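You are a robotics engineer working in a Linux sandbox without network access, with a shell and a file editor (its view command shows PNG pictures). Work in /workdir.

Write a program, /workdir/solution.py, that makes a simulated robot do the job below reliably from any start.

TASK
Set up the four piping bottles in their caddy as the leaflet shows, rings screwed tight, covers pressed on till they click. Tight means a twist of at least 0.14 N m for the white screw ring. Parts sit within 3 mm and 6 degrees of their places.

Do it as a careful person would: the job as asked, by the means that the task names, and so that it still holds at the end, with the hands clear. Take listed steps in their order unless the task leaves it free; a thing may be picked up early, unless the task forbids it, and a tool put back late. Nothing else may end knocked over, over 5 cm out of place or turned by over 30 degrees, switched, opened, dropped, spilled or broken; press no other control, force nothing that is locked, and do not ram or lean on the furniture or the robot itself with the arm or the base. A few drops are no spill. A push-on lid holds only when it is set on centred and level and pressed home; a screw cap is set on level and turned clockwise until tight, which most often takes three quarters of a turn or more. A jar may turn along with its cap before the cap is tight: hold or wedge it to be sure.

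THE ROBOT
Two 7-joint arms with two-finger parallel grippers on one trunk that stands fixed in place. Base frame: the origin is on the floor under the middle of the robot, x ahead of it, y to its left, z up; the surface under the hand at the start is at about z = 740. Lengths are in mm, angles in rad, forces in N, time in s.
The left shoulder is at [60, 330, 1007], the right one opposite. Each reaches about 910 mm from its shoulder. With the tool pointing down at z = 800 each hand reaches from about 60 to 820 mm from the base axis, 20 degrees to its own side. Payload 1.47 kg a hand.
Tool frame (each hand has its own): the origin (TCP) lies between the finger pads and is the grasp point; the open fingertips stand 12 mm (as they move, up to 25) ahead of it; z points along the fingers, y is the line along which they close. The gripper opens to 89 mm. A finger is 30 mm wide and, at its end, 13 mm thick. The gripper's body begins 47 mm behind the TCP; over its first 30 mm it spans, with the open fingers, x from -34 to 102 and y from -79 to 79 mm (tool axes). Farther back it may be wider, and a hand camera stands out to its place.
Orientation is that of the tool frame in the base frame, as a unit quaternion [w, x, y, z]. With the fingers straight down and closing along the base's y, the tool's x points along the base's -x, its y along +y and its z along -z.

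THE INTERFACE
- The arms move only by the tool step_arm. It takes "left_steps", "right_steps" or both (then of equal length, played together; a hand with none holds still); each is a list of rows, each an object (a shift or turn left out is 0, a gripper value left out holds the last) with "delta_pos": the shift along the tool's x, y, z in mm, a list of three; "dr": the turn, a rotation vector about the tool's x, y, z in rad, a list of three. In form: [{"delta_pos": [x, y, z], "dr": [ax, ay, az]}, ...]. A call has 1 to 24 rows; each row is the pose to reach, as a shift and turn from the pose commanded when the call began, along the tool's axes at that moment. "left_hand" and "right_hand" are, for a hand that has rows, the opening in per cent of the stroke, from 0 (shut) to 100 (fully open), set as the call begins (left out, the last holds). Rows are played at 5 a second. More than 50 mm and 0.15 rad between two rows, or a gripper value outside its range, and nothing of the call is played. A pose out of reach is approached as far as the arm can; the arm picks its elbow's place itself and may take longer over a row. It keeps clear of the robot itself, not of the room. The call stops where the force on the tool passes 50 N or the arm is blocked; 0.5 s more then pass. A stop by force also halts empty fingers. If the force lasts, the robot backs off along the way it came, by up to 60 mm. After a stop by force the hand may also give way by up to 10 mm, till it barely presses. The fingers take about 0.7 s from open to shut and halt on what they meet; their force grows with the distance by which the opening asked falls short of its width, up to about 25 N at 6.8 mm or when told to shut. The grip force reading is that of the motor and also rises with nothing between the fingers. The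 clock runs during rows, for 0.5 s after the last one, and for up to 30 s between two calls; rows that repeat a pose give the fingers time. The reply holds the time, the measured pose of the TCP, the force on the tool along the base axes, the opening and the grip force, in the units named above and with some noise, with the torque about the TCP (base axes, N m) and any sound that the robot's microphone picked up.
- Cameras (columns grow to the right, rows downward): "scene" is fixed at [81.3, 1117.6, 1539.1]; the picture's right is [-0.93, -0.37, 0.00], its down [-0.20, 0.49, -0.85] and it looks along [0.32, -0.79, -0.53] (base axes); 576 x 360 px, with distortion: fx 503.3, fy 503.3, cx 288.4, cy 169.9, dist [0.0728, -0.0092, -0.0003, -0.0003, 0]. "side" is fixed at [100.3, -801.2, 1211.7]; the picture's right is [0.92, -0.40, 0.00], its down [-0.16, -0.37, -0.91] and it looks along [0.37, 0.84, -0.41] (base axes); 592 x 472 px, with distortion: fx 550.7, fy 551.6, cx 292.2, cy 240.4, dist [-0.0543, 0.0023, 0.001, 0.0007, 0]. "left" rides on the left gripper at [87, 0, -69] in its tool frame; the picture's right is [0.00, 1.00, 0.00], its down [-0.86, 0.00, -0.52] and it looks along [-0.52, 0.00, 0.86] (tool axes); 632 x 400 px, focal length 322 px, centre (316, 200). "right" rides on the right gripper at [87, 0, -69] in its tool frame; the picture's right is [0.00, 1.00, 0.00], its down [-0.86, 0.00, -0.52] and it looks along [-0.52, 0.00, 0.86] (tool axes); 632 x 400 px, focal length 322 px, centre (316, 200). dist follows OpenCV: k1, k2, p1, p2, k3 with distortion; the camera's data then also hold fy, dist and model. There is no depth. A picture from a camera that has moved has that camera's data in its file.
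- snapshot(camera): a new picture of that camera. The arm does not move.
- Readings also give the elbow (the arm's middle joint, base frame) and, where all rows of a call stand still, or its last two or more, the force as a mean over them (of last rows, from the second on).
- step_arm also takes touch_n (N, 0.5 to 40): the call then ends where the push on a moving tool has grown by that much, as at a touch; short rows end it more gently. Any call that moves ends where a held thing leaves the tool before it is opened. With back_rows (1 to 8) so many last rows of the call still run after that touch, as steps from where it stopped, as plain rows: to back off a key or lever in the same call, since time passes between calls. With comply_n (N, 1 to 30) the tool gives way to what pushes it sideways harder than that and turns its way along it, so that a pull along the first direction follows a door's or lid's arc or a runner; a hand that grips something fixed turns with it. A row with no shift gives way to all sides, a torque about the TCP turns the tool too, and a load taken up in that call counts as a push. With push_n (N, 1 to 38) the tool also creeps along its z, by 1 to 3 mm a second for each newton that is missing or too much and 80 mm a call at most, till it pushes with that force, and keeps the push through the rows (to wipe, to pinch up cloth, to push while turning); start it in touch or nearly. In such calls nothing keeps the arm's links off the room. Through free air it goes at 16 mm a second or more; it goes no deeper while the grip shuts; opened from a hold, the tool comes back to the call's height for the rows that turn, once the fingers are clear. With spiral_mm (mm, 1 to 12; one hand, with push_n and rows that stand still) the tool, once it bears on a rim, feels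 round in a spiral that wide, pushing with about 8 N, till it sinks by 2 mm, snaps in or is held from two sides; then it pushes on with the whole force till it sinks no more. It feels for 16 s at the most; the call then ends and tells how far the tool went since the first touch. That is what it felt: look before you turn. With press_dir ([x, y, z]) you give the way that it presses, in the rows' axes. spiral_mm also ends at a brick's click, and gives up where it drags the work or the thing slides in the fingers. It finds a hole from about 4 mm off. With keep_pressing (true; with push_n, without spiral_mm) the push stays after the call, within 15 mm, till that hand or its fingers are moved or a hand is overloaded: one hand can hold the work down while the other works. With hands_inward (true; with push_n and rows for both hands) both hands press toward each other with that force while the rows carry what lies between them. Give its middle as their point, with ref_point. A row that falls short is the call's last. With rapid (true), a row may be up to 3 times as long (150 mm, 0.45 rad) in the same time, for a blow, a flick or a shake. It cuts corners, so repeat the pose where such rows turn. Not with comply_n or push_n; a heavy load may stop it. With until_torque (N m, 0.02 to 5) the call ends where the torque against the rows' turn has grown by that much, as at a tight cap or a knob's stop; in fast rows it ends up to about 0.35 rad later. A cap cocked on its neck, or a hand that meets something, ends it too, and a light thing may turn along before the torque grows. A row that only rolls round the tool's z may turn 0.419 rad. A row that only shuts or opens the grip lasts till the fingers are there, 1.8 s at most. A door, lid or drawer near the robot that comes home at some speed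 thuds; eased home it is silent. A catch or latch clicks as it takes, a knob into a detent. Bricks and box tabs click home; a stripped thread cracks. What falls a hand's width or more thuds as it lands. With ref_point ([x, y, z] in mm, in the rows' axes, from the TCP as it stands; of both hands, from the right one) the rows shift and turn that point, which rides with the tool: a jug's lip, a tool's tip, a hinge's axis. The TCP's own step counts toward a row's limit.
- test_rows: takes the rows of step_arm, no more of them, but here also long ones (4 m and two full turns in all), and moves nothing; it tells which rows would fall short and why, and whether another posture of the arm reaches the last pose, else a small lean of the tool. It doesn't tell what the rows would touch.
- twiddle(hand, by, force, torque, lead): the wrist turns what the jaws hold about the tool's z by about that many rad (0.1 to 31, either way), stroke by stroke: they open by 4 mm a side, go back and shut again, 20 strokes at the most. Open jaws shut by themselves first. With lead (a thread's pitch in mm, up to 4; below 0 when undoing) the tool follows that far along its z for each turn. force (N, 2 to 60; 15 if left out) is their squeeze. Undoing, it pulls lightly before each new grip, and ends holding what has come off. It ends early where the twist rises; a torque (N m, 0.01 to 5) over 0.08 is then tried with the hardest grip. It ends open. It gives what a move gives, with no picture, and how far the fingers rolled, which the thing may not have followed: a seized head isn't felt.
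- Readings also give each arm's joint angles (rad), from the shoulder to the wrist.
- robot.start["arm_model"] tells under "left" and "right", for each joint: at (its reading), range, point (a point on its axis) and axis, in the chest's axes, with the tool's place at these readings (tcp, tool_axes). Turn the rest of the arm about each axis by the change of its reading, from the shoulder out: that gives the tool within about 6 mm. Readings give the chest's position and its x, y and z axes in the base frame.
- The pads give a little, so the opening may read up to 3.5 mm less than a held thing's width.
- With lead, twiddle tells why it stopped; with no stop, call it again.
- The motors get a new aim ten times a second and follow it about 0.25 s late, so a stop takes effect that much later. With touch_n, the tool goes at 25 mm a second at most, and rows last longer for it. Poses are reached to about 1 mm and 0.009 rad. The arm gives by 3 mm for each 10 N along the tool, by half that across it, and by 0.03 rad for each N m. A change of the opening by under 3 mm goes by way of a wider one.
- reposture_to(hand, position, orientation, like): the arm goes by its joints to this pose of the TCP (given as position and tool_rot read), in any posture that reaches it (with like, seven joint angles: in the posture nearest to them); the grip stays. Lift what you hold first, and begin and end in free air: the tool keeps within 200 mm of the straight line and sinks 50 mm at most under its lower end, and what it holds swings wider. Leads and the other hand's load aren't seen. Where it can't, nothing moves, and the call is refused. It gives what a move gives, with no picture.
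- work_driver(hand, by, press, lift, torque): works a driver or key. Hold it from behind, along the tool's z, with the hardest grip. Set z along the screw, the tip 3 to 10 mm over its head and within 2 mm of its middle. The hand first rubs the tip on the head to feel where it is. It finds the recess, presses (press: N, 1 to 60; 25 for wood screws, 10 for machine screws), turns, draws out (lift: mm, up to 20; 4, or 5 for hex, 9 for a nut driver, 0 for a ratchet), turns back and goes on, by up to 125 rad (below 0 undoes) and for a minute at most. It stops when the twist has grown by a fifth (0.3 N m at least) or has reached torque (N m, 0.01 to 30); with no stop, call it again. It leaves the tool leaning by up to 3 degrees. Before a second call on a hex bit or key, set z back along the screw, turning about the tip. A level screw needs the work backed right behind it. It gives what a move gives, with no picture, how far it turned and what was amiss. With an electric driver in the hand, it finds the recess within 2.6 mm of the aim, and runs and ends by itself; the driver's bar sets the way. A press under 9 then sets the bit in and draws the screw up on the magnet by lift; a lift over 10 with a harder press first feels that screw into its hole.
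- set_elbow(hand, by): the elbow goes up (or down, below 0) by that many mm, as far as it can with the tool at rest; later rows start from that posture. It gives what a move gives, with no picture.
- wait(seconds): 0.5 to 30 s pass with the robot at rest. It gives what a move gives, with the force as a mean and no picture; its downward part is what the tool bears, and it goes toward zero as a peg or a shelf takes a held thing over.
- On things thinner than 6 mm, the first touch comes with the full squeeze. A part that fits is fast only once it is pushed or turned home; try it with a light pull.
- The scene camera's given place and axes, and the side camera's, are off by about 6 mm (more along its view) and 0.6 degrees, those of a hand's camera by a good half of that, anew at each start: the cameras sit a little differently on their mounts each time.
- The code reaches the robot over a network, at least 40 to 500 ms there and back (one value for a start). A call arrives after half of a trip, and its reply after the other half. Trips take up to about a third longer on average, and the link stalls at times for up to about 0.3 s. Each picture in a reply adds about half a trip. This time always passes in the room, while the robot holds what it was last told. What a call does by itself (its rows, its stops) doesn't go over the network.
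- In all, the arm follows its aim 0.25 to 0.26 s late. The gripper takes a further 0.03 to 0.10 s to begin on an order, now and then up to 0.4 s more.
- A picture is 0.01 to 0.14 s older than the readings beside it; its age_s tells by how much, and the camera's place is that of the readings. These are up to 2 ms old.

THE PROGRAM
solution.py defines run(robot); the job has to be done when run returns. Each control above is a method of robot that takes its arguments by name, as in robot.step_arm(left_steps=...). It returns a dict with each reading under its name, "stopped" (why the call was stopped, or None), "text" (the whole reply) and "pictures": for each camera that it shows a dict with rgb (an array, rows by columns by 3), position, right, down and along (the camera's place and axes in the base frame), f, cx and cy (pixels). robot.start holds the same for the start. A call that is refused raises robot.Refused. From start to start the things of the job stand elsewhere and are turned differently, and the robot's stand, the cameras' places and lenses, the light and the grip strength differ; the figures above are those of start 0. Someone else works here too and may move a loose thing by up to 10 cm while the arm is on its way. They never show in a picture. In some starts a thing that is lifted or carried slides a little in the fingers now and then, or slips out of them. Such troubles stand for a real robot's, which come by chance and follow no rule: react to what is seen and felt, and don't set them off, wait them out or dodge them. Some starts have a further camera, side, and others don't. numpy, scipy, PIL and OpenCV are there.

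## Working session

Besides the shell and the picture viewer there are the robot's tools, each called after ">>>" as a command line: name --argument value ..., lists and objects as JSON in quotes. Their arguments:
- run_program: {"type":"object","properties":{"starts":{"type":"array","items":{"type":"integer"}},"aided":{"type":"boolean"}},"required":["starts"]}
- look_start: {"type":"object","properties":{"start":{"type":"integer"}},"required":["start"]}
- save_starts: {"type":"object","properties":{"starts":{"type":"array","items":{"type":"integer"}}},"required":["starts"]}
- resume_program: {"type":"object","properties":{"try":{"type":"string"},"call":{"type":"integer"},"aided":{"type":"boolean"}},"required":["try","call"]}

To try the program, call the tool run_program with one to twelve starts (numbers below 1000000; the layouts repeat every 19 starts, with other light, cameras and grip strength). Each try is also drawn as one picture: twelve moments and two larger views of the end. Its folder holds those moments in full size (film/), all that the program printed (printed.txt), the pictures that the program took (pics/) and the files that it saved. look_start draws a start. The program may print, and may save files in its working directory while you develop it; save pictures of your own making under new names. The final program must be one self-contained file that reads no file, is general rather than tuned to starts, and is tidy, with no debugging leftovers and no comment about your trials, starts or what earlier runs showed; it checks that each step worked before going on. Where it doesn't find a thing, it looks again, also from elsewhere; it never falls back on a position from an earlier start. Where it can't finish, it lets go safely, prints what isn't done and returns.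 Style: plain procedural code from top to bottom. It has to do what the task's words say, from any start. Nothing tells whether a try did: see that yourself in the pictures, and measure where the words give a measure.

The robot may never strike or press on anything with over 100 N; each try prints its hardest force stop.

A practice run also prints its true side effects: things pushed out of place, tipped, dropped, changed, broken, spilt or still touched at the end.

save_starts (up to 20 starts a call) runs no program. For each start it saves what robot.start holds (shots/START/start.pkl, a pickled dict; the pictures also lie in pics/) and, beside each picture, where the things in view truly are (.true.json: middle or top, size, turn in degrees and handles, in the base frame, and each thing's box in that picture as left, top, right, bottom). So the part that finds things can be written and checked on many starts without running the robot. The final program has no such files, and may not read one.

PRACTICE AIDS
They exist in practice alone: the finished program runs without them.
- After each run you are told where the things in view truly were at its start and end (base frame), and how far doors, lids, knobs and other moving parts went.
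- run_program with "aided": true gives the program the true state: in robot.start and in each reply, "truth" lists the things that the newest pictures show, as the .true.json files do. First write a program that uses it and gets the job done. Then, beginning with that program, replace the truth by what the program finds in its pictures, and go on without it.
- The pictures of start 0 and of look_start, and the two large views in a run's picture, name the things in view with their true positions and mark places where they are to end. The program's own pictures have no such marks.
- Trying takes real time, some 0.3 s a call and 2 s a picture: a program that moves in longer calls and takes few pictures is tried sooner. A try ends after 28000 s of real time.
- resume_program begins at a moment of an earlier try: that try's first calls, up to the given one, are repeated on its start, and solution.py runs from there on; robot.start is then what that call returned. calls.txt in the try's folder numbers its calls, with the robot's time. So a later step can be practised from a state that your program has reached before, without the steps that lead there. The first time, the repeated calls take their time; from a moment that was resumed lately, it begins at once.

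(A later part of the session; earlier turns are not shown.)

```bash
cd /workdir; cat src/a_head.py src/b_models.py
```

```text
"""Sets up four piping bottles in their caddy, in the leaflet's order.

The steps are: each bottle into the pocket of its colour, a nozzle on each
bottle, a ring screwed tight over each nozzle, the cover of the bottle's colour
pressed on till it snaps. Things are found by matching the edges of simple
solid models in the pictures of the two hand cameras.
Lengths are in mm, angles in rad, forces in N.
"""
import collections
import functools
import itertools

import cv2
import numpy as np
from scipy import ndimage, optimize, spatial
from scipy.spatial.transform import Rotation

UP = np.array([0.0, 0.0, 1.0])
FLAVOURS = ("toffee", "chocolate", "raspberry", "pistachio")
STEPS = ("bottle", "nozzle", "ring", "cover")

# A part's frame has its origin in the middle of its foot and z up its axis.
# wall: (height, half width, corner radius); bore: (height, radius);
# marks: sharp edges round the part, given like the wall's rows.
SHAPES = {
    "bottle": {
        "wall": [(0, 22, 5), (80, 22, 5), (88, 13.5, 6), (88.1, 12, 12), (105, 12, 12),
                 (105.1, 7.5, 7.5), (112, 7.3, 7.3), (114.4, 6, 6)],
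        "bore": [(0, 0)],
        "marks": [(0, 22, 5), (68, 22, 5), (80, 22, 5), (105.1, 7.5, 7.5), (114.4, 6, 6), (114.4, 4.5, 4.5)],
        "step": 3.0},
    "nozzle": {
        "wall": [(0, 11.2, 11.2), (1, 11.2, 11.2), (1.1, 9.5, 9.5), (11, 9.1, 9.1), (31.7, 4.5, 4.5)],
        "bore": [(0, 8.5), (6, 8.3), (6.1, 0)],
        "marks": [(1, 11.2, 11.2), (0, 8.5, 8.5), (1.1, 9.5, 9.5), (31.7, 3.0, 3.0)],
        "step": 2.0},
    "ring": {
        "wall": [(0, 16.9, 16.9), (16, 16.9, 16.9), (18.4, 16.2, 16.2)],
        "bore": [(0, 13.5), (14.5, 13.5), (14.6, 9.8), (18.4, 9.8)],
        "marks": [(0, 16.9, 16.9), (0, 13.5, 13.5), (18.4, 16.2, 16.2), (18.4, 9.8, 9.8)],
        "step": 3.0},
    "cover": {
        "wall": [(0, 12.5, 12.5), (4, 12.5, 12.5), (5, 12, 12), (30, 11.6, 11.6), (33.3, 9.5, 9.5)],
        "bore": [(0, 10), (6, 10), (6.1, 0)],
        "marks": [(0, 12.5, 12.5), (0, 10, 10), (33.3, 9.5, 9.5)],
        "step": 2.5},
}

# The caddy's frame has its origin in the middle of its foot, x along the row of pockets.
CADDY_SIZE = (304.0, 76.0, 42.0)
POCKET_X = (-112.8, -37.6, 37.6, 112.8)
POCKET_MOUTH = 50.8
POCKET_FLOOR = 8.0
STRIP_Y, STRIP_SIZE = -31.6, (56.0, 8.8)

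# How a thing can rest: tilt of its axis, roll about it, height of its middle, and the period and number of headings.
STANCES = {
    "caddy": [(0, 0, 21, np.pi, 90)],
    "bottle": [(0, 0, 57.2, np.pi / 2, 9), (np.pi / 2, 0, 22, 2 * np.pi, 48), (np.pi / 2, np.pi / 4, 28.5, 2 * np.pi, 48)],
    "nozzle": [(0, 0, 15.9, 0, 1), (1.79, 0, 7.8, 2 * np.pi, 24)],
    "ring": [(0, 0, 9.2, 0, 1), (np.pi / 2, 0, 16.9, np.pi, 12)],
    "cover": [(0, 0, 16.7, 0, 1), (np.pi / 2, 0, 12.1, np.pi, 12)],
}
# The score from which a find is taken for true.
SURE = {"bottle": 0.45, "cover": 0.5, "ring": 0.47, "nozzle": 0.4}
# How much the gleams on a nozzle count beside its edges.
GLEAM = 0.4
# Colours as log(red / green), log(blue / green) and log brightness, all against the table's.
TINTS = {
    "bottle": dict(zip(FLAVOURS, [(0.45, -0.51, -0.47), (0.17, -0.06, -0.98), (0.61, 0.23, -0.26), (-0.11, -0.49, -0.27)])),
    "cover": dict(zip(FLAVOURS, [(0.53, -0.88, -0.46), (0.34, -0.28, -0.87), (0.44, 0.19, -0.01), (-0.47, -0.61, -0.52)])),
    "caddy": dict(zip(FLAVOURS, [(0.33, -0.5, 0.11), (0.24, -0.15, -0.19), (0.25, 0.13, 0.35), (-0.37, -0.47, 0.0)])),
    "nozzle": {None: (0.02, -0.02, -0.25)},
    "ring": {None: (0.01, -0.02, 0.13)},
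}
CELL, BORDER = 2.0, 82
WORKSPACE = (120, 920, -720, 600)

# A hand's pose is (x, y, z, yaw, lean); the lean is about the line along which the fingers close.
SIDE = {"left": 1, "right": -1}
SHOULDER = {"left": np.array([60.0, 330.0, 1007.0]), "right": np.array([60.0, -330.0, 1007.0])}
# The arm's links, each as its length along the joint before it and its offset across, and the joints' useful ranges.
UPPER_ARM, FOREARM, WRIST = (293.0, 52.5), (342.5, -77.5), (247.0, -76.0)
JOINT_LIMITS = (-2.7, -1.85, -2.7, 0.8, -2.9, -1.4, -2.92), (2.7, 1.85, 2.7, 3.08, 2.9, 2.9, 2.92)
CAMERA = np.array([87.0, 0.0, -69.0])
FULL_GAP = 88.9
CRUISE = 245.0
PAD = 15.0
SWEEP = 65.0
LEAN_RANGE = (-0.6, 1.17)

# For each kind: its width between the fingers, the height on it of the pads' middle, the height of its
# foot over the bottle's when it is put on, how far above its seat it can first touch anything, and the
# tilt from which it rights itself on the table.
WIDTH = {"bottle": 44.0, "nozzle": 19.5, "ring": 33.5, "cover": 24.0}
GRIP_HEIGHT = {"bottle": 69.0, "nozzle": 15.0, "ring": 14.0, "cover": 21.0}
SEAT = {"nozzle": 106.0, "ring": 101.0, "cover": 110.0}
ENTRY = {"bottle": 34.0, "nozzle": 8.5, "ring": 37.0, "cover": 28.0}
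RIGHTING = {"bottle": 0.03, "nozzle": 0.42, "ring": 0.3, "cover": 0.1}
BOTTLE_DIAGONAL = 57.0
TIGHT_RING_SEAT = 92.0
RING_TORQUE, RING_PITCH = 0.2, 2.0

world = {"table": 740.0, "caddy": None, "pockets": {}, "stacks": {flavour: [] for flavour in FLAVOURS},
         "things": [], "clutter": np.zeros((0, 3)), "ground": None, "mount": {}, "grey": {},
         "reading": None, "snaps": 0}


# ---------------------------------------------------------------- geometry

def turn(vector):
    return Rotation.from_rotvec(vector).as_matrix()


def unit(v):
    return v / (np.linalg.norm(v, axis=-1, keepdims=True) + 1e-12)


def wrap(angle, period=2 * np.pi):
    return (angle + period / 2) % period - period / 2


def heading(thing):
    return np.arctan2(thing["R"][1, 0], thing["R"][0, 0])


def height(kind):
    return CADDY_SIZE[2] if kind == "caddy" else SHAPES[kind]["wall"][-1][0]


def is_lying(thing):
    return abs(thing["R"][2, 2]) < 0.7


def point_of(thing, local):
    return thing["p"] + np.asarray(local, float) @ thing["R"].T


def middle(thing):
    return point_of(thing, UP * height(thing["kind"]) / 2)


# ---------------------------------------------------------------- solid models

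def girdle(z, half, corner, step):
    """Points and tangents round a square with rounded corners (a circle if corner equals half)."""
    flat = 2 * (half - corner)
    side = flat + np.pi / 2 * corner
    count = max(3, round(side / step))
    run = (np.arange(count) + 0.5) / count * side
    spin = np.exp(1j * np.clip(run - flat, 0, None) / corner)
    place = half - corner + 1j * (np.minimum(run, flat) - flat / 2) + corner * spin
    quarters = 1j ** np.arange(4)[:, None]
    place, along = (place * quarters).ravel(), (1j * spin * quarters).ravel()
    return (np.column_stack([place.real, place.imag, np.full(len(place), z)]),
            np.column_stack([along.real, along.imag, np.zeros(len(place))]))


def inside(kind, points, inset=0.15):
    """Which points (in the part's frame) lie in its material."""
    wall, bore = np.array(SHAPES[kind]["wall"]).T, np.array(SHAPES[kind]["bore"]).T
    x, y, z = np.abs(points[..., 0]), np.abs(points[..., 1]), points[..., 2]
    half, corner = np.interp(z, wall[0], wall[1]), np.interp(z, wall[0], wall[2])
    out = np.hypot(np.maximum(x - half + corner, 0), np.maximum(y - half + corner, 0)) - corner
    hole = np.interp(z, bore[0], bore[1])
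    return ((z > inset) & (z < wall[0, -1] - inset) & (out < -inset)
            & ((hole == 0) | (np.hypot(x, y) > hole + inset)))


@functools.lru_cache(None)
def fixed_edges(kind):
    """A model's edges that don't depend on the view: points, tangents, and whether they are sharp."""
    if kind == "caddy":
        boxes = [(0, 0, *CADDY_SIZE[:2])]
        for x in POCKET_X:
            boxes += [(x, 0, POCKET_MOUTH, POCKET_MOUTH), (x, STRIP_Y, *STRIP_SIZE)]
        rows = []
        for x, y, length, width in boxes:
            for sign in (-0.5, 0.5):
                rows += [(x + s, y + sign * width, CADDY_SIZE[2], 1, 0, 0)
                         for s in np.linspace(-length / 2, length / 2, 2 + int(length / 7))[1:-1]]
                rows += [(x + sign * length, y + s, CADDY_SIZE[2], 0, 1, 0)
                         for s in np.linspace(-width / 2, width / 2, 4 + int(width / 10))[1:-1]]
        rows = np.array(rows, float)
        return rows[:, :3], rows[:, 3:], np.ones(len(rows), bool)
    shape = SHAPES[kind]
    rows = shape["marks"] + [row for row in shape["wall"] if row not in shape["marks"]]
    rings = [girdle(*row, shape["step"]) for row in rows]
    sharp = [np.full(len(ring[0]), row in shape["marks"]) for row, ring in zip(rows, rings)]
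    return np.vstack([r[0] for r in rings]), np.vstack([r[1] for r in rings]), np.concatenate(sharp)


def flank_lines(kind, eye):
    """Points and tangents on the lines along which the view grazes a part's wall."""
    shape = SHAPES[kind]
    points, tangents = [], []
    for (z0, half0, r0), (z1, half1, r1) in itertools.pairwise(shape["wall"]):
        count = round((z1 - z0) / shape["step"])
        if count == 0 or half0 - r0 != half1 - r1:
            continue
        share = (np.arange(count)[:, None] + 0.5) / count
        for centre in {(sx * (half0 - r0), sy * (half0 - r0)) for sx in (-1, 1) for sy in (-1, 1)}:
            sight = eye[:2] - centre
            cosine = (r0 + (r1 - r0) / (z1 - z0) * (eye[2] - z0)) / (np.hypot(*sight) + 1e-9)
            if abs(cosine) >= 1:
                continue
            for angle in np.arctan2(sight[1], sight[0]) + np.arccos(cosine) * np.array([-1, 1]):
                way = np.array([np.cos(angle), np.sin(angle)])
                low, high = np.append(centre + r0 * way, z0), np.append(centre + r1 * way, z1)
                points.append(low + share * (high - low))
                tangents.append(np.tile(unit(high - low), (count, 1)))
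    return points, tangents


def seen_edges(kind, eye):
    """The points and tangents of a model's edges that are seen from eye (all in its frame)."""
    points, tangents, sharp = fixed_edges(kind)
    if kind == "caddy":
        return points, tangents
    more_points, more_tangents = flank_lines(kind, eye)
    points, tangents = np.vstack([points] + more_points), np.vstack([tangents] + more_tangents)
    sharp = np.append(sharp, np.zeros(len(points) - len(sharp), bool))
    steps = np.append([-4.0, -2.0, -1.0], np.geomspace(0.7, 1.1 * height(kind) + 15, 22))
    hit = inside(kind, points[:, None] + steps[:, None] * unit(eye - points)[:, None])
    keep = ~hit[:, 3:].any(1) & (sharp | ~hit[:, :3].any(1)) & ~inside(kind, points, 0.3)
    if eye[2] > 0:
        outward = np.hypot(points[:, 0], points[:, 1]) > SHAPES[kind]["bore"][0][1] + 0.1
        keep &= (points[:, 2] > 0) | outward
    return points[keep], tangents[keep]


def streaks(eye):
    """Points and tangents on the side of a nozzle that faces eye: the steel gleams along these lines."""
    wall = np.array(SHAPES["nozzle"]["wall"]).T
    z, angle = (grid.ravel() for grid in np.meshgrid(np.arange(4.0, 29, 3), np.linspace(-0.9, 0.9, 7)))
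    angle = angle + np.arctan2(eye[1], eye[0])
    outward = np.column_stack([np.cos(angle), np.sin(angle), np.zeros(len(angle))])
    low, high = (outward * np.interp(z + k, wall[0], wall[1])[:, None] + UP * (z + k)[:, None] for k in (0, 1))
    return low, unit(high - low)


def tip_length(gap):
    """How far the fingertips stand ahead of the TCP at this opening."""
    return np.interp(gap, [0, 27, 53, 70, 89], [25, 25, 22.5, 19, 12])


def finger_boxes(gap):
    """Boxes (x0, x1, y0, y1, z0, z1 in the tool frame) round the fingers and their links."""
    tip, y = tip_length(gap), gap / 2
    boxes = [(-15, 15, y, y + 7, tip - 40, tip), (-9, 9, y, y + 13, tip - 40, tip - 9),
             (-15, 15, y, y + 19, tip - 55, tip - 38), (-15, 15, y + 3, y + 32, tip - 70, tip - 52)]
    return boxes + [(x0, x1, -y1, -y0, z0, z1) for x0, x1, y0, y1, z0, z1 in boxes]


# ---------------------------------------------------------------- pictures

def make_view(picture, hand, tcp, tool, gap):
    """A picture with what is needed to measure in it."""
    image = cv2.GaussianBlur(np.asarray(picture["rgb"], np.float32), (0, 0), 0.8)
    dx, dy = (cv2.Sobel(image, cv2.CV_32F, *order) / 8 for order in ((1, 0), (0, 1)))
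    twice = np.dstack([(dx * dx - dy * dy).mean(2), 2 * (dx * dy).mean(2)])
    power = np.hypot(twice[..., 0], twice[..., 1])
    floor = max(9.0, 8 * float(np.median(power)))
    axes = Rotation.from_matrix(np.column_stack([picture[k] for k in ("right", "down", "along")]))
    view = {"hand": hand, "image": image, "tcp": tcp, "tool": tool, "gap": gap, "f": picture["f"],
            "centre": np.array([picture["cx"], picture["cy"]]) - 0.5,
            "given": (np.array(picture["position"], float), axes.as_matrix()),
            "edges": twice / (cv2.dilate(power, np.ones((3, 3))) + floor)[..., None]}
    aim_view(view)
    view["clear"] = np.ones(power.shape, np.uint8)
    for box in finger_boxes(gap):
        corners = np.array(list(itertools.product(box[:2], box[2:4], box[4:])))
        hull = cv2.convexHull(project(view, tcp + corners @ tool.T).astype(np.int32))
        cv2.fillConvexPoly(view["clear"], hull, 0)
    view["clear"] = cv2.erode(view["clear"], np.ones((13, 13)), borderValue=0)
    return view


def aim_view(view):
    """Sets the camera's true place from the given one and the measured error of its mount."""
    place, axes = view["given"]
    mount = world["mount"].get(view["hand"], np.zeros(6))
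    view["eye"], view["axes"] = place + axes @ mount[:3], axes @ turn(mount[3:])


def project(view, points):
    q = (points - view["eye"]) @ view["axes"]
    return view["centre"] + view["f"] * q[..., :2] / np.maximum(q[..., 2:], 1.0)


def sample(image, pixels):
    """The image's values at the pixels (any shape, last axis column and row); zero outside it."""
    flat = pixels.reshape(-1, 2).astype(np.float32)
    padded = np.pad(flat, ((0, 1024 - len(flat) % 1024), (0, 0))).reshape(-1, 1024, 2)
    values = cv2.remap(image, padded, None, cv2.INTER_LINEAR)
    return values.reshape(-1, *image.shape[2:])[:len(flat)].reshape(pixels.shape[:-1] + image.shape[2:])


def covered(points, eye, others):
    """Which points are hidden from eye by these parts."""
    hidden = np.zeros(len(points), bool)
    rays = points[:, None] + np.arange(2.0, 170.0, 4.0)[:, None] * unit(eye - points)[:, None]
    for other in others:
        if np.linalg.norm(rays[:, ::5] - middle(other), axis=2).min() < 0.6 * height(other["kind"]) + 25:
            hidden |= inside(other["kind"], (rays - other["p"]) @ other["R"], -1.0).any(1)
    return hidden


def lines_in(view, thing, local, tangents):
    """Short lines on a thing as a view shows them: their base-frame points, pixels and normals."""
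    points = point_of(thing, local)
    pixels = project(view, points)
    return points, pixels, unit(project(view, points + tangents @ thing["R"].T) - pixels)[:, ::-1] * (1, -1)


def expected_edges(thing, view, others=()):
    """Where a thing's edges should show: base-frame points, pixels, normals, and the share in sight."""
    local, tangents = seen_edges(thing["kind"], (view["eye"] - thing["p"]) @ thing["R"])
    showing = local[:, 2] >= thing.get("sunk", 0)
    points, pixels, normals = lines_in(view, thing, local[showing], tangents[showing])
    keep = (sample(view["clear"], pixels) > 0.5) | bool(thing.get("held"))
    if len(others) and keep.any():
        keep &= ~covered(points, view["eye"], others)
    return points[keep], pixels[keep], normals[keep], keep.mean()


def edge_fit_at(view, pixels, normals):
    """How well the picture has an edge with that normal at each pixel: 1 at best, about 0 by chance."""
    edges = sample(view["edges"], pixels)
    nx, ny = normals[..., 0], normals[..., 1]
    return edges[..., 0] * (nx * nx - ny * ny) + edges[..., 1] * 2 * nx * ny


def balance(directions):
    """Weights that give each direction of edge a like say, however long it is."""
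    weights = ((unit(directions) @ unit(directions).T) ** 12).sum(1) ** -0.8
    return weights / weights.sum()


def match(thing, view, others=()):
    """How well a thing's model matches one picture, or None if it is mostly out of sight."""
    _, pixels, normals, share = expected_edges(thing, view, others)
    if share < (0.25 if thing["kind"] == "caddy" or "sunk" in thing else 0.6):
        return None
    near = pixels + np.array([-0.7, 0.0, 0.7])[:, None, None] * normals
    score = edge_fit_at(view, near, normals).max(0) @ balance(normals)
    if thing["kind"] == "nozzle":
        _, pixels, normals = lines_in(view, thing, *streaks((view["eye"] - thing["p"]) @ thing["R"]))
        score += GLEAM * max(0, edge_fit_at(view, pixels, normals).mean() - 0.12)
    return float(score)


def nearest_edges(view, pixels, normals, reach):
    """The offset along each normal to the most likely edge, and that edge's weight."""
    offsets = np.arange(-reach - 0.5, reach + 0.6, 0.5)
    line = pixels[:, None] + offsets[:, None] * normals[:, None]
    strength = edge_fit_at(view, line, normals[:, None])
    step = 0.7 * normals[:, None]
    slope = np.linalg.norm(sample(view["image"], line + step) - sample(view["image"], line - step), axis=2)
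    peak = (slope[:, 1:-1] >= slope[:, :-2]) & (slope[:, 1:-1] > slope[:, 2:])
    merit = peak * np.maximum(strength[:, 1:-1], 0) * slope[:, 1:-1] ** 0.3
    merit *= np.exp(-0.5 * (offsets[1:-1] / reach) ** 2)
    rows, best = np.arange(len(pixels)), merit.argmax(1) + 1
    before, top, after = (slope[rows, best + k] for k in (-1, 0, 1))
    fine = np.clip(0.5 * (before - after) / (before - 2 * top + after - 1e-6), -0.5, 0.5)
    return offsets[best] + 0.5 * fine, np.maximum(strength[rows, best], 0) * (merit.max(1) > 0)


def best_shift(view, pixels, normals, reach):
    """The shift of all the pixels together, by up to reach, that lays them best on edges."""
    shifts = np.array(list(itertools.product(np.arange(-reach, reach + 0.1, 1.5), repeat=2)))
    scores = edge_fit_at(view, pixels + shifts[:, None], normals) @ balance(normals)
    return shifts[np.argmax(scores * (1 - 0.15 * (shifts ** 2).sum(1) / reach ** 2))]


def fit(thing, views, spread, reaches=(4, 3, 2, 1.5), others=(), mounts=False):
    """The thing, moved to where its edges match the views best.

    spread tells how far it may be off, as shifts along and turns about the base axes (six
    figures, or a covariance); reaches, how many pixels away edges are sought in each round.
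    With mounts, the errors of the cameras' mounts are fitted too.
    """
    thing = dict(thing)
    spread = np.array(spread, float)
    stiffness = np.zeros((18, 18))
    stiffness[:6, :6] = np.linalg.inv((np.diag(spread ** 2) if spread.ndim == 1 else spread) + 1e-9 * np.eye(6))
    stiffness[6:, 6:] = np.diag(np.tile([2.5, 2.5, 5.0] + [0.008] * 3, 2) ** -2.0) * (1 if mounts else 1e12)
    state = np.zeros(18)
    if mounts:
        state[6:] = np.concatenate([world["mount"].get(hand, np.zeros(6)) for hand in ("left", "right")])
    for reach in reaches:
        rows, offsets, weights = [np.zeros((0, 18))], [[]], [[]]
        for view in views:
            points, pixels, normals, _ = expected_edges(thing, view, others)
            if len(points) < 8:
                continue
            shift = best_shift(view, pixels, normals, reach) if reach > 4 else np.zeros(2)
            offset, weight = nearest_edges(view, pixels + shift, normals, min(reach, 4))
            offset += normals @ shift
            q = (points - view["eye"]) @ view["axes"]
            grad = np.column_stack([normals, -(normals * q[:, :2]).sum(1) / q[:, 2]]) * view["f"] / q[:, 2:]
            row = np.zeros((len(q), 18))
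            row[:, :3] = grad @ view["axes"].T
            row[:, 3:6] = np.cross(points - middle(thing), row[:, :3])
            first = 6 if view["hand"] == "left" else 12
            row[:, first:first + 6] = -np.hstack([grad, np.cross(q, grad)])
            rows.append(row), offsets.append(offset), weights.append(weight)
        rows, offsets, weights = np.vstack(rows), np.concatenate(offsets), np.concatenate(weights)
        change = np.zeros(18)
        for width in np.geomspace(reach, 0.3 * min(reach, 4), 8):
            trust = 0.5 * weights / (1 + ((offsets - rows @ change) / width) ** 2)
            change = np.linalg.solve(stiffness + (rows.T * trust) @ rows,
                                     (rows.T * trust) @ offsets - stiffness @ state)
        state += change
        centre = middle(thing) + change[:3]
        thing["R"] = turn(change[3:6]) @ thing["R"]
        thing["p"] = centre - thing["R"][:, 2] * height(thing["kind"]) / 2
        if mounts:
            world["mount"] = {"left": state[6:12].copy(), "right": state[12:].copy()}
            for view in views:
                aim_view(view)
    return thing
```

```bash
cd /workdir; cat src/c_search.py src/d_motion.py
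```

```text
# ---------------------------------------------------------------- searching

def level_edges(view):
    """A view's edges with the directions that they have on a level plane, and their weights, at half size."""
    if "level" not in view:
        rays = (np.dstack(np.indices(view["clear"].shape)[::-1]) - view["centre"]) / view["f"]
        twice = view["edges"][..., 0] + 1j * view["edges"][..., 1]
        way = np.exp(0.5j * np.angle(twice))
        normals = np.dstack([way.real, way.imag, -way.real * rays[..., 0] - way.imag * rays[..., 1]]) @ view["axes"].T
        level = np.abs(twice) * np.exp(2j * np.arctan2(normals[..., 1], normals[..., 0]))
        steep = np.maximum(-unit(np.dstack([rays, np.ones(level.shape)])) @ view["axes"][2], 0)
        field = np.dstack([level.real, level.imag, np.ones(level.shape)]) * (view["clear"] * steep ** 2)[..., None]
        view["level"] = cv2.pyrDown(field.astype(np.float32))
    return view["level"]


def edge_layer(views, area, z):
    """The edges that the views agree on at height z over an area (x0, x1, y0, y1), cell by cell."""
    size = (int((area[3] - area[2]) / CELL), int((area[1] - area[0]) / CELL))
    total = np.zeros((size[1], size[0], 3), np.float32)
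    for view in views:
        lens = np.array([[view["f"], 0, view["centre"][0]], [0, view["f"], view["centre"][1]], [0, 0, 2]])
        plane = np.column_stack([(0, CELL, 0), (CELL, 0, 0), (area[0], area[2], z) - view["eye"]])
        total += cv2.warpPerspective(level_edges(view), lens @ view["axes"].T @ plane, size,
                                     flags=cv2.INTER_LINEAR | cv2.WARP_INVERSE_MAP)
    return total[..., :2] / (total[..., 2:] + 0.3)


def posed(kind, centre, tilt=0.0, yaw=0.0, roll=0.0):
    """A thing with its middle at centre and its axis tilted toward the heading yaw."""
    axes = Rotation.from_euler("ZYZ", [yaw, tilt, roll]).as_matrix()
    return {"kind": kind, "R": axes, "p": np.asarray(centre, float) - axes[:, 2] * height(kind) / 2}


def short_edges(field):
    """An edge layer without the lines that run on to both sides."""
    twice = field[..., 0] + 1j * field[..., 1]
    way = 1j * np.exp(0.5j * np.angle(twice)) * 24 / CELL
    cells = np.dstack(np.indices(twice.shape)[::-1])
    same = [(sample(field, cells + sign * np.dstack([way.imag, way.real])) * field).sum(2) for sign in (-1, 1)]
    return field * np.clip(1 - 1.3 * np.minimum(*same) / (np.abs(twice) ** 2 + 1e-4), 0, 1)[..., None].astype(np.float32)


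def layers(views, area):
    """A function that gives the two padded edge fields at a height over the table."""
    @functools.lru_cache(18)
    def layer(lift, short):
        field = edge_layer(views, area, world["table"] + lift)
        return [np.pad(part, BORDER) for part in cv2.split(short_edges(field) if short else field)]
    return layer


def template(thing):
    """The level lines of a thing seen from above: their points, and weights that hold their directions."""
    eye = (UP * 3000 - thing["p"]) @ thing["R"]
    local, tangents = seen_edges(thing["kind"], eye)
    level = np.abs(tangents @ thing["R"][2]) < 0.7
    local, tangents = local[level], tangents[level]
    weights = balance(tangents @ thing["R"][:2].T)
    if thing["kind"] == "nozzle" and is_lying(thing):
        more, more_tangents = streaks(eye)
        local, tangents = np.vstack([local, more]), np.vstack([tangents, more_tangents])
        weights = np.append(weights, np.full(len(more), GLEAM / len(more)))
    return point_of(thing, local), -weights * np.exp(2j * np.arctan2(tangents @ thing["R"][1], tangents @ thing["R"][0]))


def propose(kind, stance, layer, area):
    """Things of one kind and stance where the edges seen from above fit them, the best first."""
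    tilt, roll, lift, period, steps = stance
    small = height(kind) < 40
    best, best_yaw = np.zeros((2, *layer(0, small)[0].shape), np.float32)[:, BORDER:-BORDER, BORDER:-BORDER]
    for yaw in np.arange(steps) * period / steps:
        score = np.zeros(best.shape, np.float32)
        for (x, y, z), weight in zip(*template(posed(kind, UP * lift, tilt, yaw, roll))):
            row, column = BORDER + round(x / CELL), BORDER + round(y / CELL)
            for field, factor in zip(layer(3 * round(z / 3 + 0.3 * small), small), (weight.real, weight.imag)):
                cv2.scaleAdd(field[row:row + best.shape[0], column:column + best.shape[1]], factor, score, dst=score)
        best_yaw[score > best] = yaw
        best = np.maximum(best, score)
    rows, columns = np.nonzero((best == cv2.dilate(best, np.ones((5, 5)))) & (best > 0.03))
    for k in np.argsort(-best[rows, columns]):
        centre = (area[0] + CELL * rows[k], area[2] + CELL * columns[k], world["table"] + lift)
        yield posed(kind, centre, tilt, best_yaw[rows[k], columns[k]], roll)


def support(thing, views, others=()):
    """How well the views bear a thing out; nearer views count more, and a single one counts less."""
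    scores = [(match(thing, view, others), view) for view in views]
    rows = np.array([(score, min(1.0, 330 / np.linalg.norm(view["eye"] - middle(thing))) ** 2)
                     for score, view in scores if score is not None] + [(0, 0.25)])
    return float(rows[:, 0] @ rows[:, 1] / rows[:, 1].sum())


def views_of(thing, views, count):
    """The nearest views that have the thing's middle in their frame."""
    def framed(view):
        return np.all(np.abs(project(view, middle(thing)) - view["centre"]) < view["centre"])
    return sorted(filter(framed, views), key=lambda view: np.linalg.norm(view["eye"] - middle(thing)))[:count]


def texture(view):
    """A view's fine pattern at half size, with its contrast evened out, and the matrix that projects into it."""
    small = cv2.resize(np.log(view["image"].mean(2) + 20), None, fx=0.5, fy=0.5, interpolation=cv2.INTER_AREA)
    fine = small - cv2.GaussianBlur(small, (0, 0), 2.0)
    fine *= cv2.erode(view["clear"], np.ones((5, 5)))[::2, ::2] / np.sqrt(cv2.blur(fine * fine, (7, 7)) + 0.012 ** 2)
    (column, row), f = (view["centre"] - 0.5) / 2, view["f"] / 2
    return fine, np.array([[f, 0, column], [0, f, row], [0, 0, 1]]) @ view["axes"].T


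def depth_points(view, others):
    """The points of a view whose height is plain from how its pattern recurs in other views."""
    own, lens = texture(view)
    back, above = np.linalg.inv(lens), view["eye"][2] - world["table"]
    drops = 1 / np.linspace(1 / (above + 8), 2 / above, 80)
    scores = np.zeros((len(drops), *own[::2, ::2].shape), np.float32)
    for other in others:
        pattern, lens = texture(other)
        for score, drop in zip(scores, drops):
            mapping = lens @ (np.eye(3) - np.outer(view["eye"] - other["eye"], UP) / drop) @ back
            laid = cv2.warpPerspective(pattern, mapping, own.shape[::-1], flags=cv2.INTER_LINEAR | cv2.WARP_INVERSE_MAP)
            score += np.maximum(cv2.blur(own * laid, (9, 9))[::2, ::2], 0) ** 2
    best, top = scores.argmax(0), scores.max(0)
    rival = np.where(np.abs(np.arange(len(drops))[:, None, None] - best) > 4, scores, 0).max(0)
    rows, columns = np.nonzero((top > 0.6) & (rival < 0.7 * top))
    rays = np.column_stack([2 * columns, 2 * rows, np.ones(len(rows))]) @ back.T
    return view["eye"] - rays * (drops[best[rows, columns]] / rays[:, 2])[:, None]


def relief(views):
    """Points above the table on whatever stands there, each found from two views at least."""
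    clouds = [depth_points(view, sorted(views, key=lambda other: np.linalg.norm(other["eye"] - view["eye"]))[1:6])
              for view in views]
    points = np.vstack(clouds)
    votes = sum(spatial.KDTree(cloud).query(points, distance_upper_bound=4)[0] < 4 for cloud in clouds)
    return points[(votes > 1) & (points[:, 2] > world["table"] + 3)]


def measure_grey(views):
    """Notes how the table's colour comes out in each camera."""
    for hand in SIDE:
        pixels = np.vstack([view["image"][::6, ::6][view["clear"][::6, ::6] > 0] for view in views if view["hand"] == hand])
        logs = np.log(pixels[(pixels.max(1) < 245) & (pixels.min(1) > 50)])
        world["grey"][hand] = np.exp(np.median(logs - logs.mean(1, keepdims=True), 0) + np.median(logs.mean(1)))


def colour_misfits(thing, views, spots=None):
    """How far the colour of a thing's wall, or of spots on it, is from each colour that its kind comes in."""
    colours = []
    for view in views:
        local, eye = spots, (view["eye"] - thing["p"]) @ thing["R"]
        if spots is None:
            radius = 0.9 * SHAPES[thing["kind"]]["wall"][1][1]
            local = [(radius * np.cos(angle), radius * np.sin(angle), share * height(thing["kind"]))
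                     for angle in np.arctan2(eye[1], eye[0]) + np.linspace(-0.8, 0.8, 5) for share in (0.2, 0.35, 0.5)]
        pixels = project(view, point_of(thing, local))
        pixels = pixels[sample(view["clear"], pixels) > 0.5]
        under_shoulder = thing["kind"] == "bottle" and np.hypot(*eye[:2]) < 0.33 * eye[2]
        if len(pixels) > 0.6 * len(local) and not under_shoulder:
            colours.append(np.log((np.median(sample(view["image"], pixels), 0) + 5) / world["grey"][view["hand"]]))
    if not colours:
        return {name: float(name != thing.get("flavour")) for name in TINTS[thing["kind"]]}
    red, green, blue = np.median(colours, 0)
    tint = np.array([red - green, blue - green, (red + green + blue) / 3])
    return {name: float(np.linalg.norm((tint - known) * (1, 1, 0.4))) for name, known in TINTS[thing["kind"]].items()}


# ---------------------------------------------------------------- moving

def tool_axes(pose):
    return turn(UP * pose[3]) @ turn([0, pose[4], 0]) @ np.diag([-1.0, 1.0, -1.0])


def raised(pose, by):
    return pose + np.array([0, 0, by, 0, 0])


def at_height(pose, z):
    return raised(pose, z - pose[2])


def bearing(hand, pose):
    """The direction from the shoulder to the back of the hand."""
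    return np.arctan2(*(pose[:3] - WRIST[0] * tool_axes(pose)[:, 2] - SHOULDER[hand])[1::-1])


def posture(hand, pose):
    """The joint angles, elbow and wrist for a pose, with the whole arm in one plane with the tool's axis."""
    axes, mirror = tool_axes(pose), np.array([-SIDE[hand], 1])
    way = pose[:3] - WRIST[0] * axes[:, 2] - SHOULDER[hand]
    outward = unit(way - axes[:, 2] * (way @ axes[:, 2]))
    way, normal = way + WRIST[1] * outward, np.cross(outward, axes[:, 2])
    upper, fore = complex(*UPPER_ARM), complex(*FOREARM)
    bend = np.arccos(np.clip((way @ way - abs(upper) ** 2 - abs(fore) ** 2) / (2 * abs(upper * fore)), -1, 1))
    bend += np.angle(upper / fore)
    along = turn(-normal * np.angle(upper + fore * np.exp(1j * bend))) @ unit(way)
    frame = np.column_stack([np.cross(normal, along), normal, along])
    first = np.arctan2(*along[1::-1])
    first -= np.pi * round((first - np.arctan2(-normal[0], normal[1])) / np.pi)
    rest = turn(-UP * first) @ frame
    last = (frame @ turn([0, bend, 0])).T @ axes
    joints = np.array([first, np.arctan2(rest[0, 2], rest[2, 2]), np.arctan2(*rest[1, :2]), bend,
                       0, np.arctan2(last[0, 2], last[2, 2]), np.arctan2(*-last[1, :2])]) * np.resize(mirror, 7)
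    return joints, SHOULDER[hand] + frame[:, [2, 0]] @ UPPER_ARM, SHOULDER[hand] + way


def tool_at(hand, joints):
    """The place and axes of the tool at these joint angles."""
    angles = joints * np.resize([-SIDE[hand], 1], 7)
    place, frame = SHOULDER[hand], np.eye(3)
    for order, turns, link in (("ZYZ", angles[:3], UPPER_ARM), ("Y", angles[3], FOREARM), ("ZY", angles[4:6], WRIST)):
        frame = frame @ Rotation.from_euler(order, turns).as_matrix()
        place = place + frame[:, [2, 0]] @ link
    return place, frame @ turn(UP * (angles[6] + np.pi))


def in_reach(hand, pose):
    """Whether the pose suits the arm, with some way left to its limits, the table and both arms' pedestals."""
    joints, elbow, wrist = posture(hand, pose)
    spots = np.array([pose[:3], pose[:3] - WRIST[0] * tool_axes(pose)[:, 2]])
    own, other = (np.linalg.norm((spots - SHOULDER[name])[:, :2], axis=1).min() for name in (hand, other_hand(hand)))
    return (np.all((joints > JOINT_LIMITS[0]) & (joints < JOINT_LIMITS[1])) and own > 165 and other > 230
            and wrist[2] > world["table"] + 110 and elbow[2] > world["table"] + 220)


def nearest_hand(point):
    return min(SIDE, key=lambda hand: np.linalg.norm(point - SHOULDER[hand]))


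def other_hand(hand):
    return "left" if hand == "right" else "right"


def reading(hand, name):
    return world["reading"][f"{hand}_{name}"]


def measured(hand):
    """The hand's pose as last read, and its axes."""
    axes = Rotation.from_quat(np.roll(reading(hand, "tool_rot"), -1)).as_matrix()
    yaw, lean = np.arctan2(-axes[0, 1], axes[1, 1]), np.arctan2(axes[2, 0], -axes[2, 2])
    return np.array([*reading(hand, "position"), yaw, lean]), axes


def step(robot, hand, rows, gap=None, **options):
    """Plays rows with one hand; returns why the call was stopped, or None."""
    if gap is not None:
        options[hand + "_hand"] = float(np.clip(100 * gap / FULL_GAP, 0, 100))
    world["reading"] = robot.step_arm(**{hand + "_steps": rows}, **options)
    world["snaps"] += "snap" in world["reading"]["text"]
    return world["reading"]["stopped"]


def move(robot, hand, goal, gap=None, stride=40.0, **options):
    """Moves straight to a pose; returns why it stopped, or None."""
    for _ in range(8):
        start, axes = measured(hand)
        way = goal - start
        way[3] = wrap(way[3])
        count = int(max(np.linalg.norm(way[:3]) / stride, np.abs(way[3:]).sum() / 0.13)) + 1
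        rows = [{"delta_pos": (share * way[:3] @ axes).tolist(),
                 "dr": Rotation.from_matrix(axes.T @ tool_axes(start + share * way)).as_rotvec().tolist()}
                for share in np.arange(1, min(count, 22) + 1) / count]
        stopped = step(robot, hand, rows + rows[-1:], gap, **options)
        if stopped or count <= 22 or "out of reach" in world["reading"]["text"]:
            break
    return stopped


def settle(robot, hand, goal):
    """Corrects the hand's place until it reads as asked."""
    for _ in range(6):
        error = goal[:3] - measured(hand)[0][:3]
        if np.hypot(*error[:2]) < 0.6 and abs(error[2]) < 1.2:
            return
        move(robot, hand, goal - np.append(0.2 * error, [0, 0]))


def set_gap(robot, hand, gap):
    """Opens or shuts the fingers with the hand at rest; returns the opening reached."""
    step(robot, hand, [{"delta_pos": [0, 0, 0]}] * 5, gap)
    return reading(hand, "finger_gap")


def is_at(hand, pose):
    return np.linalg.norm((measured(hand)[0] - pose)[:3]) < 10


def swing(robot, hand, goal):
    """Goes by the joints to a pose in its planned posture, in legs if the hand would sag; tells whether it got there."""
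    end, level = posture(hand, goal)[0], min(measured(hand)[0][2], goal[2])
    for fewest in (1, 3):
        start = reading(hand, "joint angles")
        sag = max(0, level - min(tool_at(hand, joints)[0][2] for joints in np.linspace(start, end, 9)))
        for joints in np.linspace(start, end, 1 + fewest + int(np.sqrt(sag / 10)))[1:]:
            place, axes = tool_at(hand, joints)
            try:
                world["reading"] = robot.reposture_to(
                    hand=hand, position=[*place[:2].tolist(), float(max(place[2], level))],
                    orientation=np.roll(Rotation.from_matrix(axes).as_quat(), 1).tolist(), like=joints.tolist())
            except robot.Refused:
                log('refused', fewest, hand, goal * [1, 1, 1, 57.3, 57.3], place, joints, _tb.format_exc()[-260:].strip().split("Refused")[-1])
                continue
            if world["reading"]["stopped"]:
                log('swing stopped', world["reading"]["stopped"])
                return False
        if is_at(hand, goal):
            return True
    return False


def cross(robot, hand, goal, gap=None):
    """Goes up clear of the things on the table and across to a pose; tells whether it got there."""
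    start, safe = measured(hand)[0], min(goal[2], world["table"] + CRUISE - 25)
    if start[2] < safe - 10:
        move(robot, hand, at_height(start, safe))
    if gap is not None and abs(gap - reading(hand, "finger_gap")) > 2:
        set_gap(robot, hand, gap)
    return swing(robot, hand, goal)


def park_pose(hand):
    return np.array([280.0, 500.0 * SIDE[hand], world["table"] + 340, 1.2 * SIDE[hand], 0.0])


def park(robot, hand):
    return is_at(hand, park_pose(hand)) or cross(robot, hand, park_pose(hand))


def travel(robot, hand, goal, gap=None):
    """Goes to a pose with the other hand out of the way; tells whether it got there."""
    return park(robot, other_hand(hand)) and cross(robot, hand, goal, gap)


def look(robot, hand):
    picture = robot.snapshot(camera=hand)["pictures"][hand]
    pose, axes = measured(hand)
    return make_view(picture, hand, pose[:3], axes, reading(hand, "finger_gap"))


def viewpoint(hand, point, turned, lean, z):
    """A pose at height z from which the camera sees a point clear of the fingers; None if out of reach."""
    point = np.array(point, float)
    for _ in range(8):
        pose = np.array([*point[:2], z, 0, lean])
        for _ in range(3):
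            pose[3] = bearing(hand, pose) + SIDE[hand] * turned
            axes = tool_axes(pose)
            ray, camera = axes @ [-0.38, 0, 0.925], axes @ CAMERA
            pose[:3] = point + ray * (z + camera[2] - point[2]) / ray[2] - camera
        if in_reach(hand, pose):
            return pose
        point[:2] += 20 * unit(SHOULDER[hand][:2] + (350, 0) - point[:2])
    return None


def look_from(robot, hand, poses):
    """Takes a picture from each of the poses that isn't None."""
    views = []
    for pose in poses:
        if pose is not None and travel(robot, hand, pose, FULL_GAP):
            views.append(look(robot, hand))
    return views


def survey(robot, shift=0.0):
    """Pictures of the whole table from both hands; shift gives other viewpoints."""
    views = []
    rows = [(270, 0.3), (420, 0.15), (560, 0.0), (700, -0.2)]
    for hand, columns in (("left", (430, 240, 50)), ("right", (-120, -330, -540))):
        stops = [(x, y + shift, lean) for k, y in enumerate(columns) for x, lean in rows[::(-1) ** k]]
        views += look_from(robot, hand, [viewpoint(hand, (x, y, world["table"]), 0.3, lean, world["table"] + CRUISE)
                                         for x, y, lean in stops])
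    return views
```

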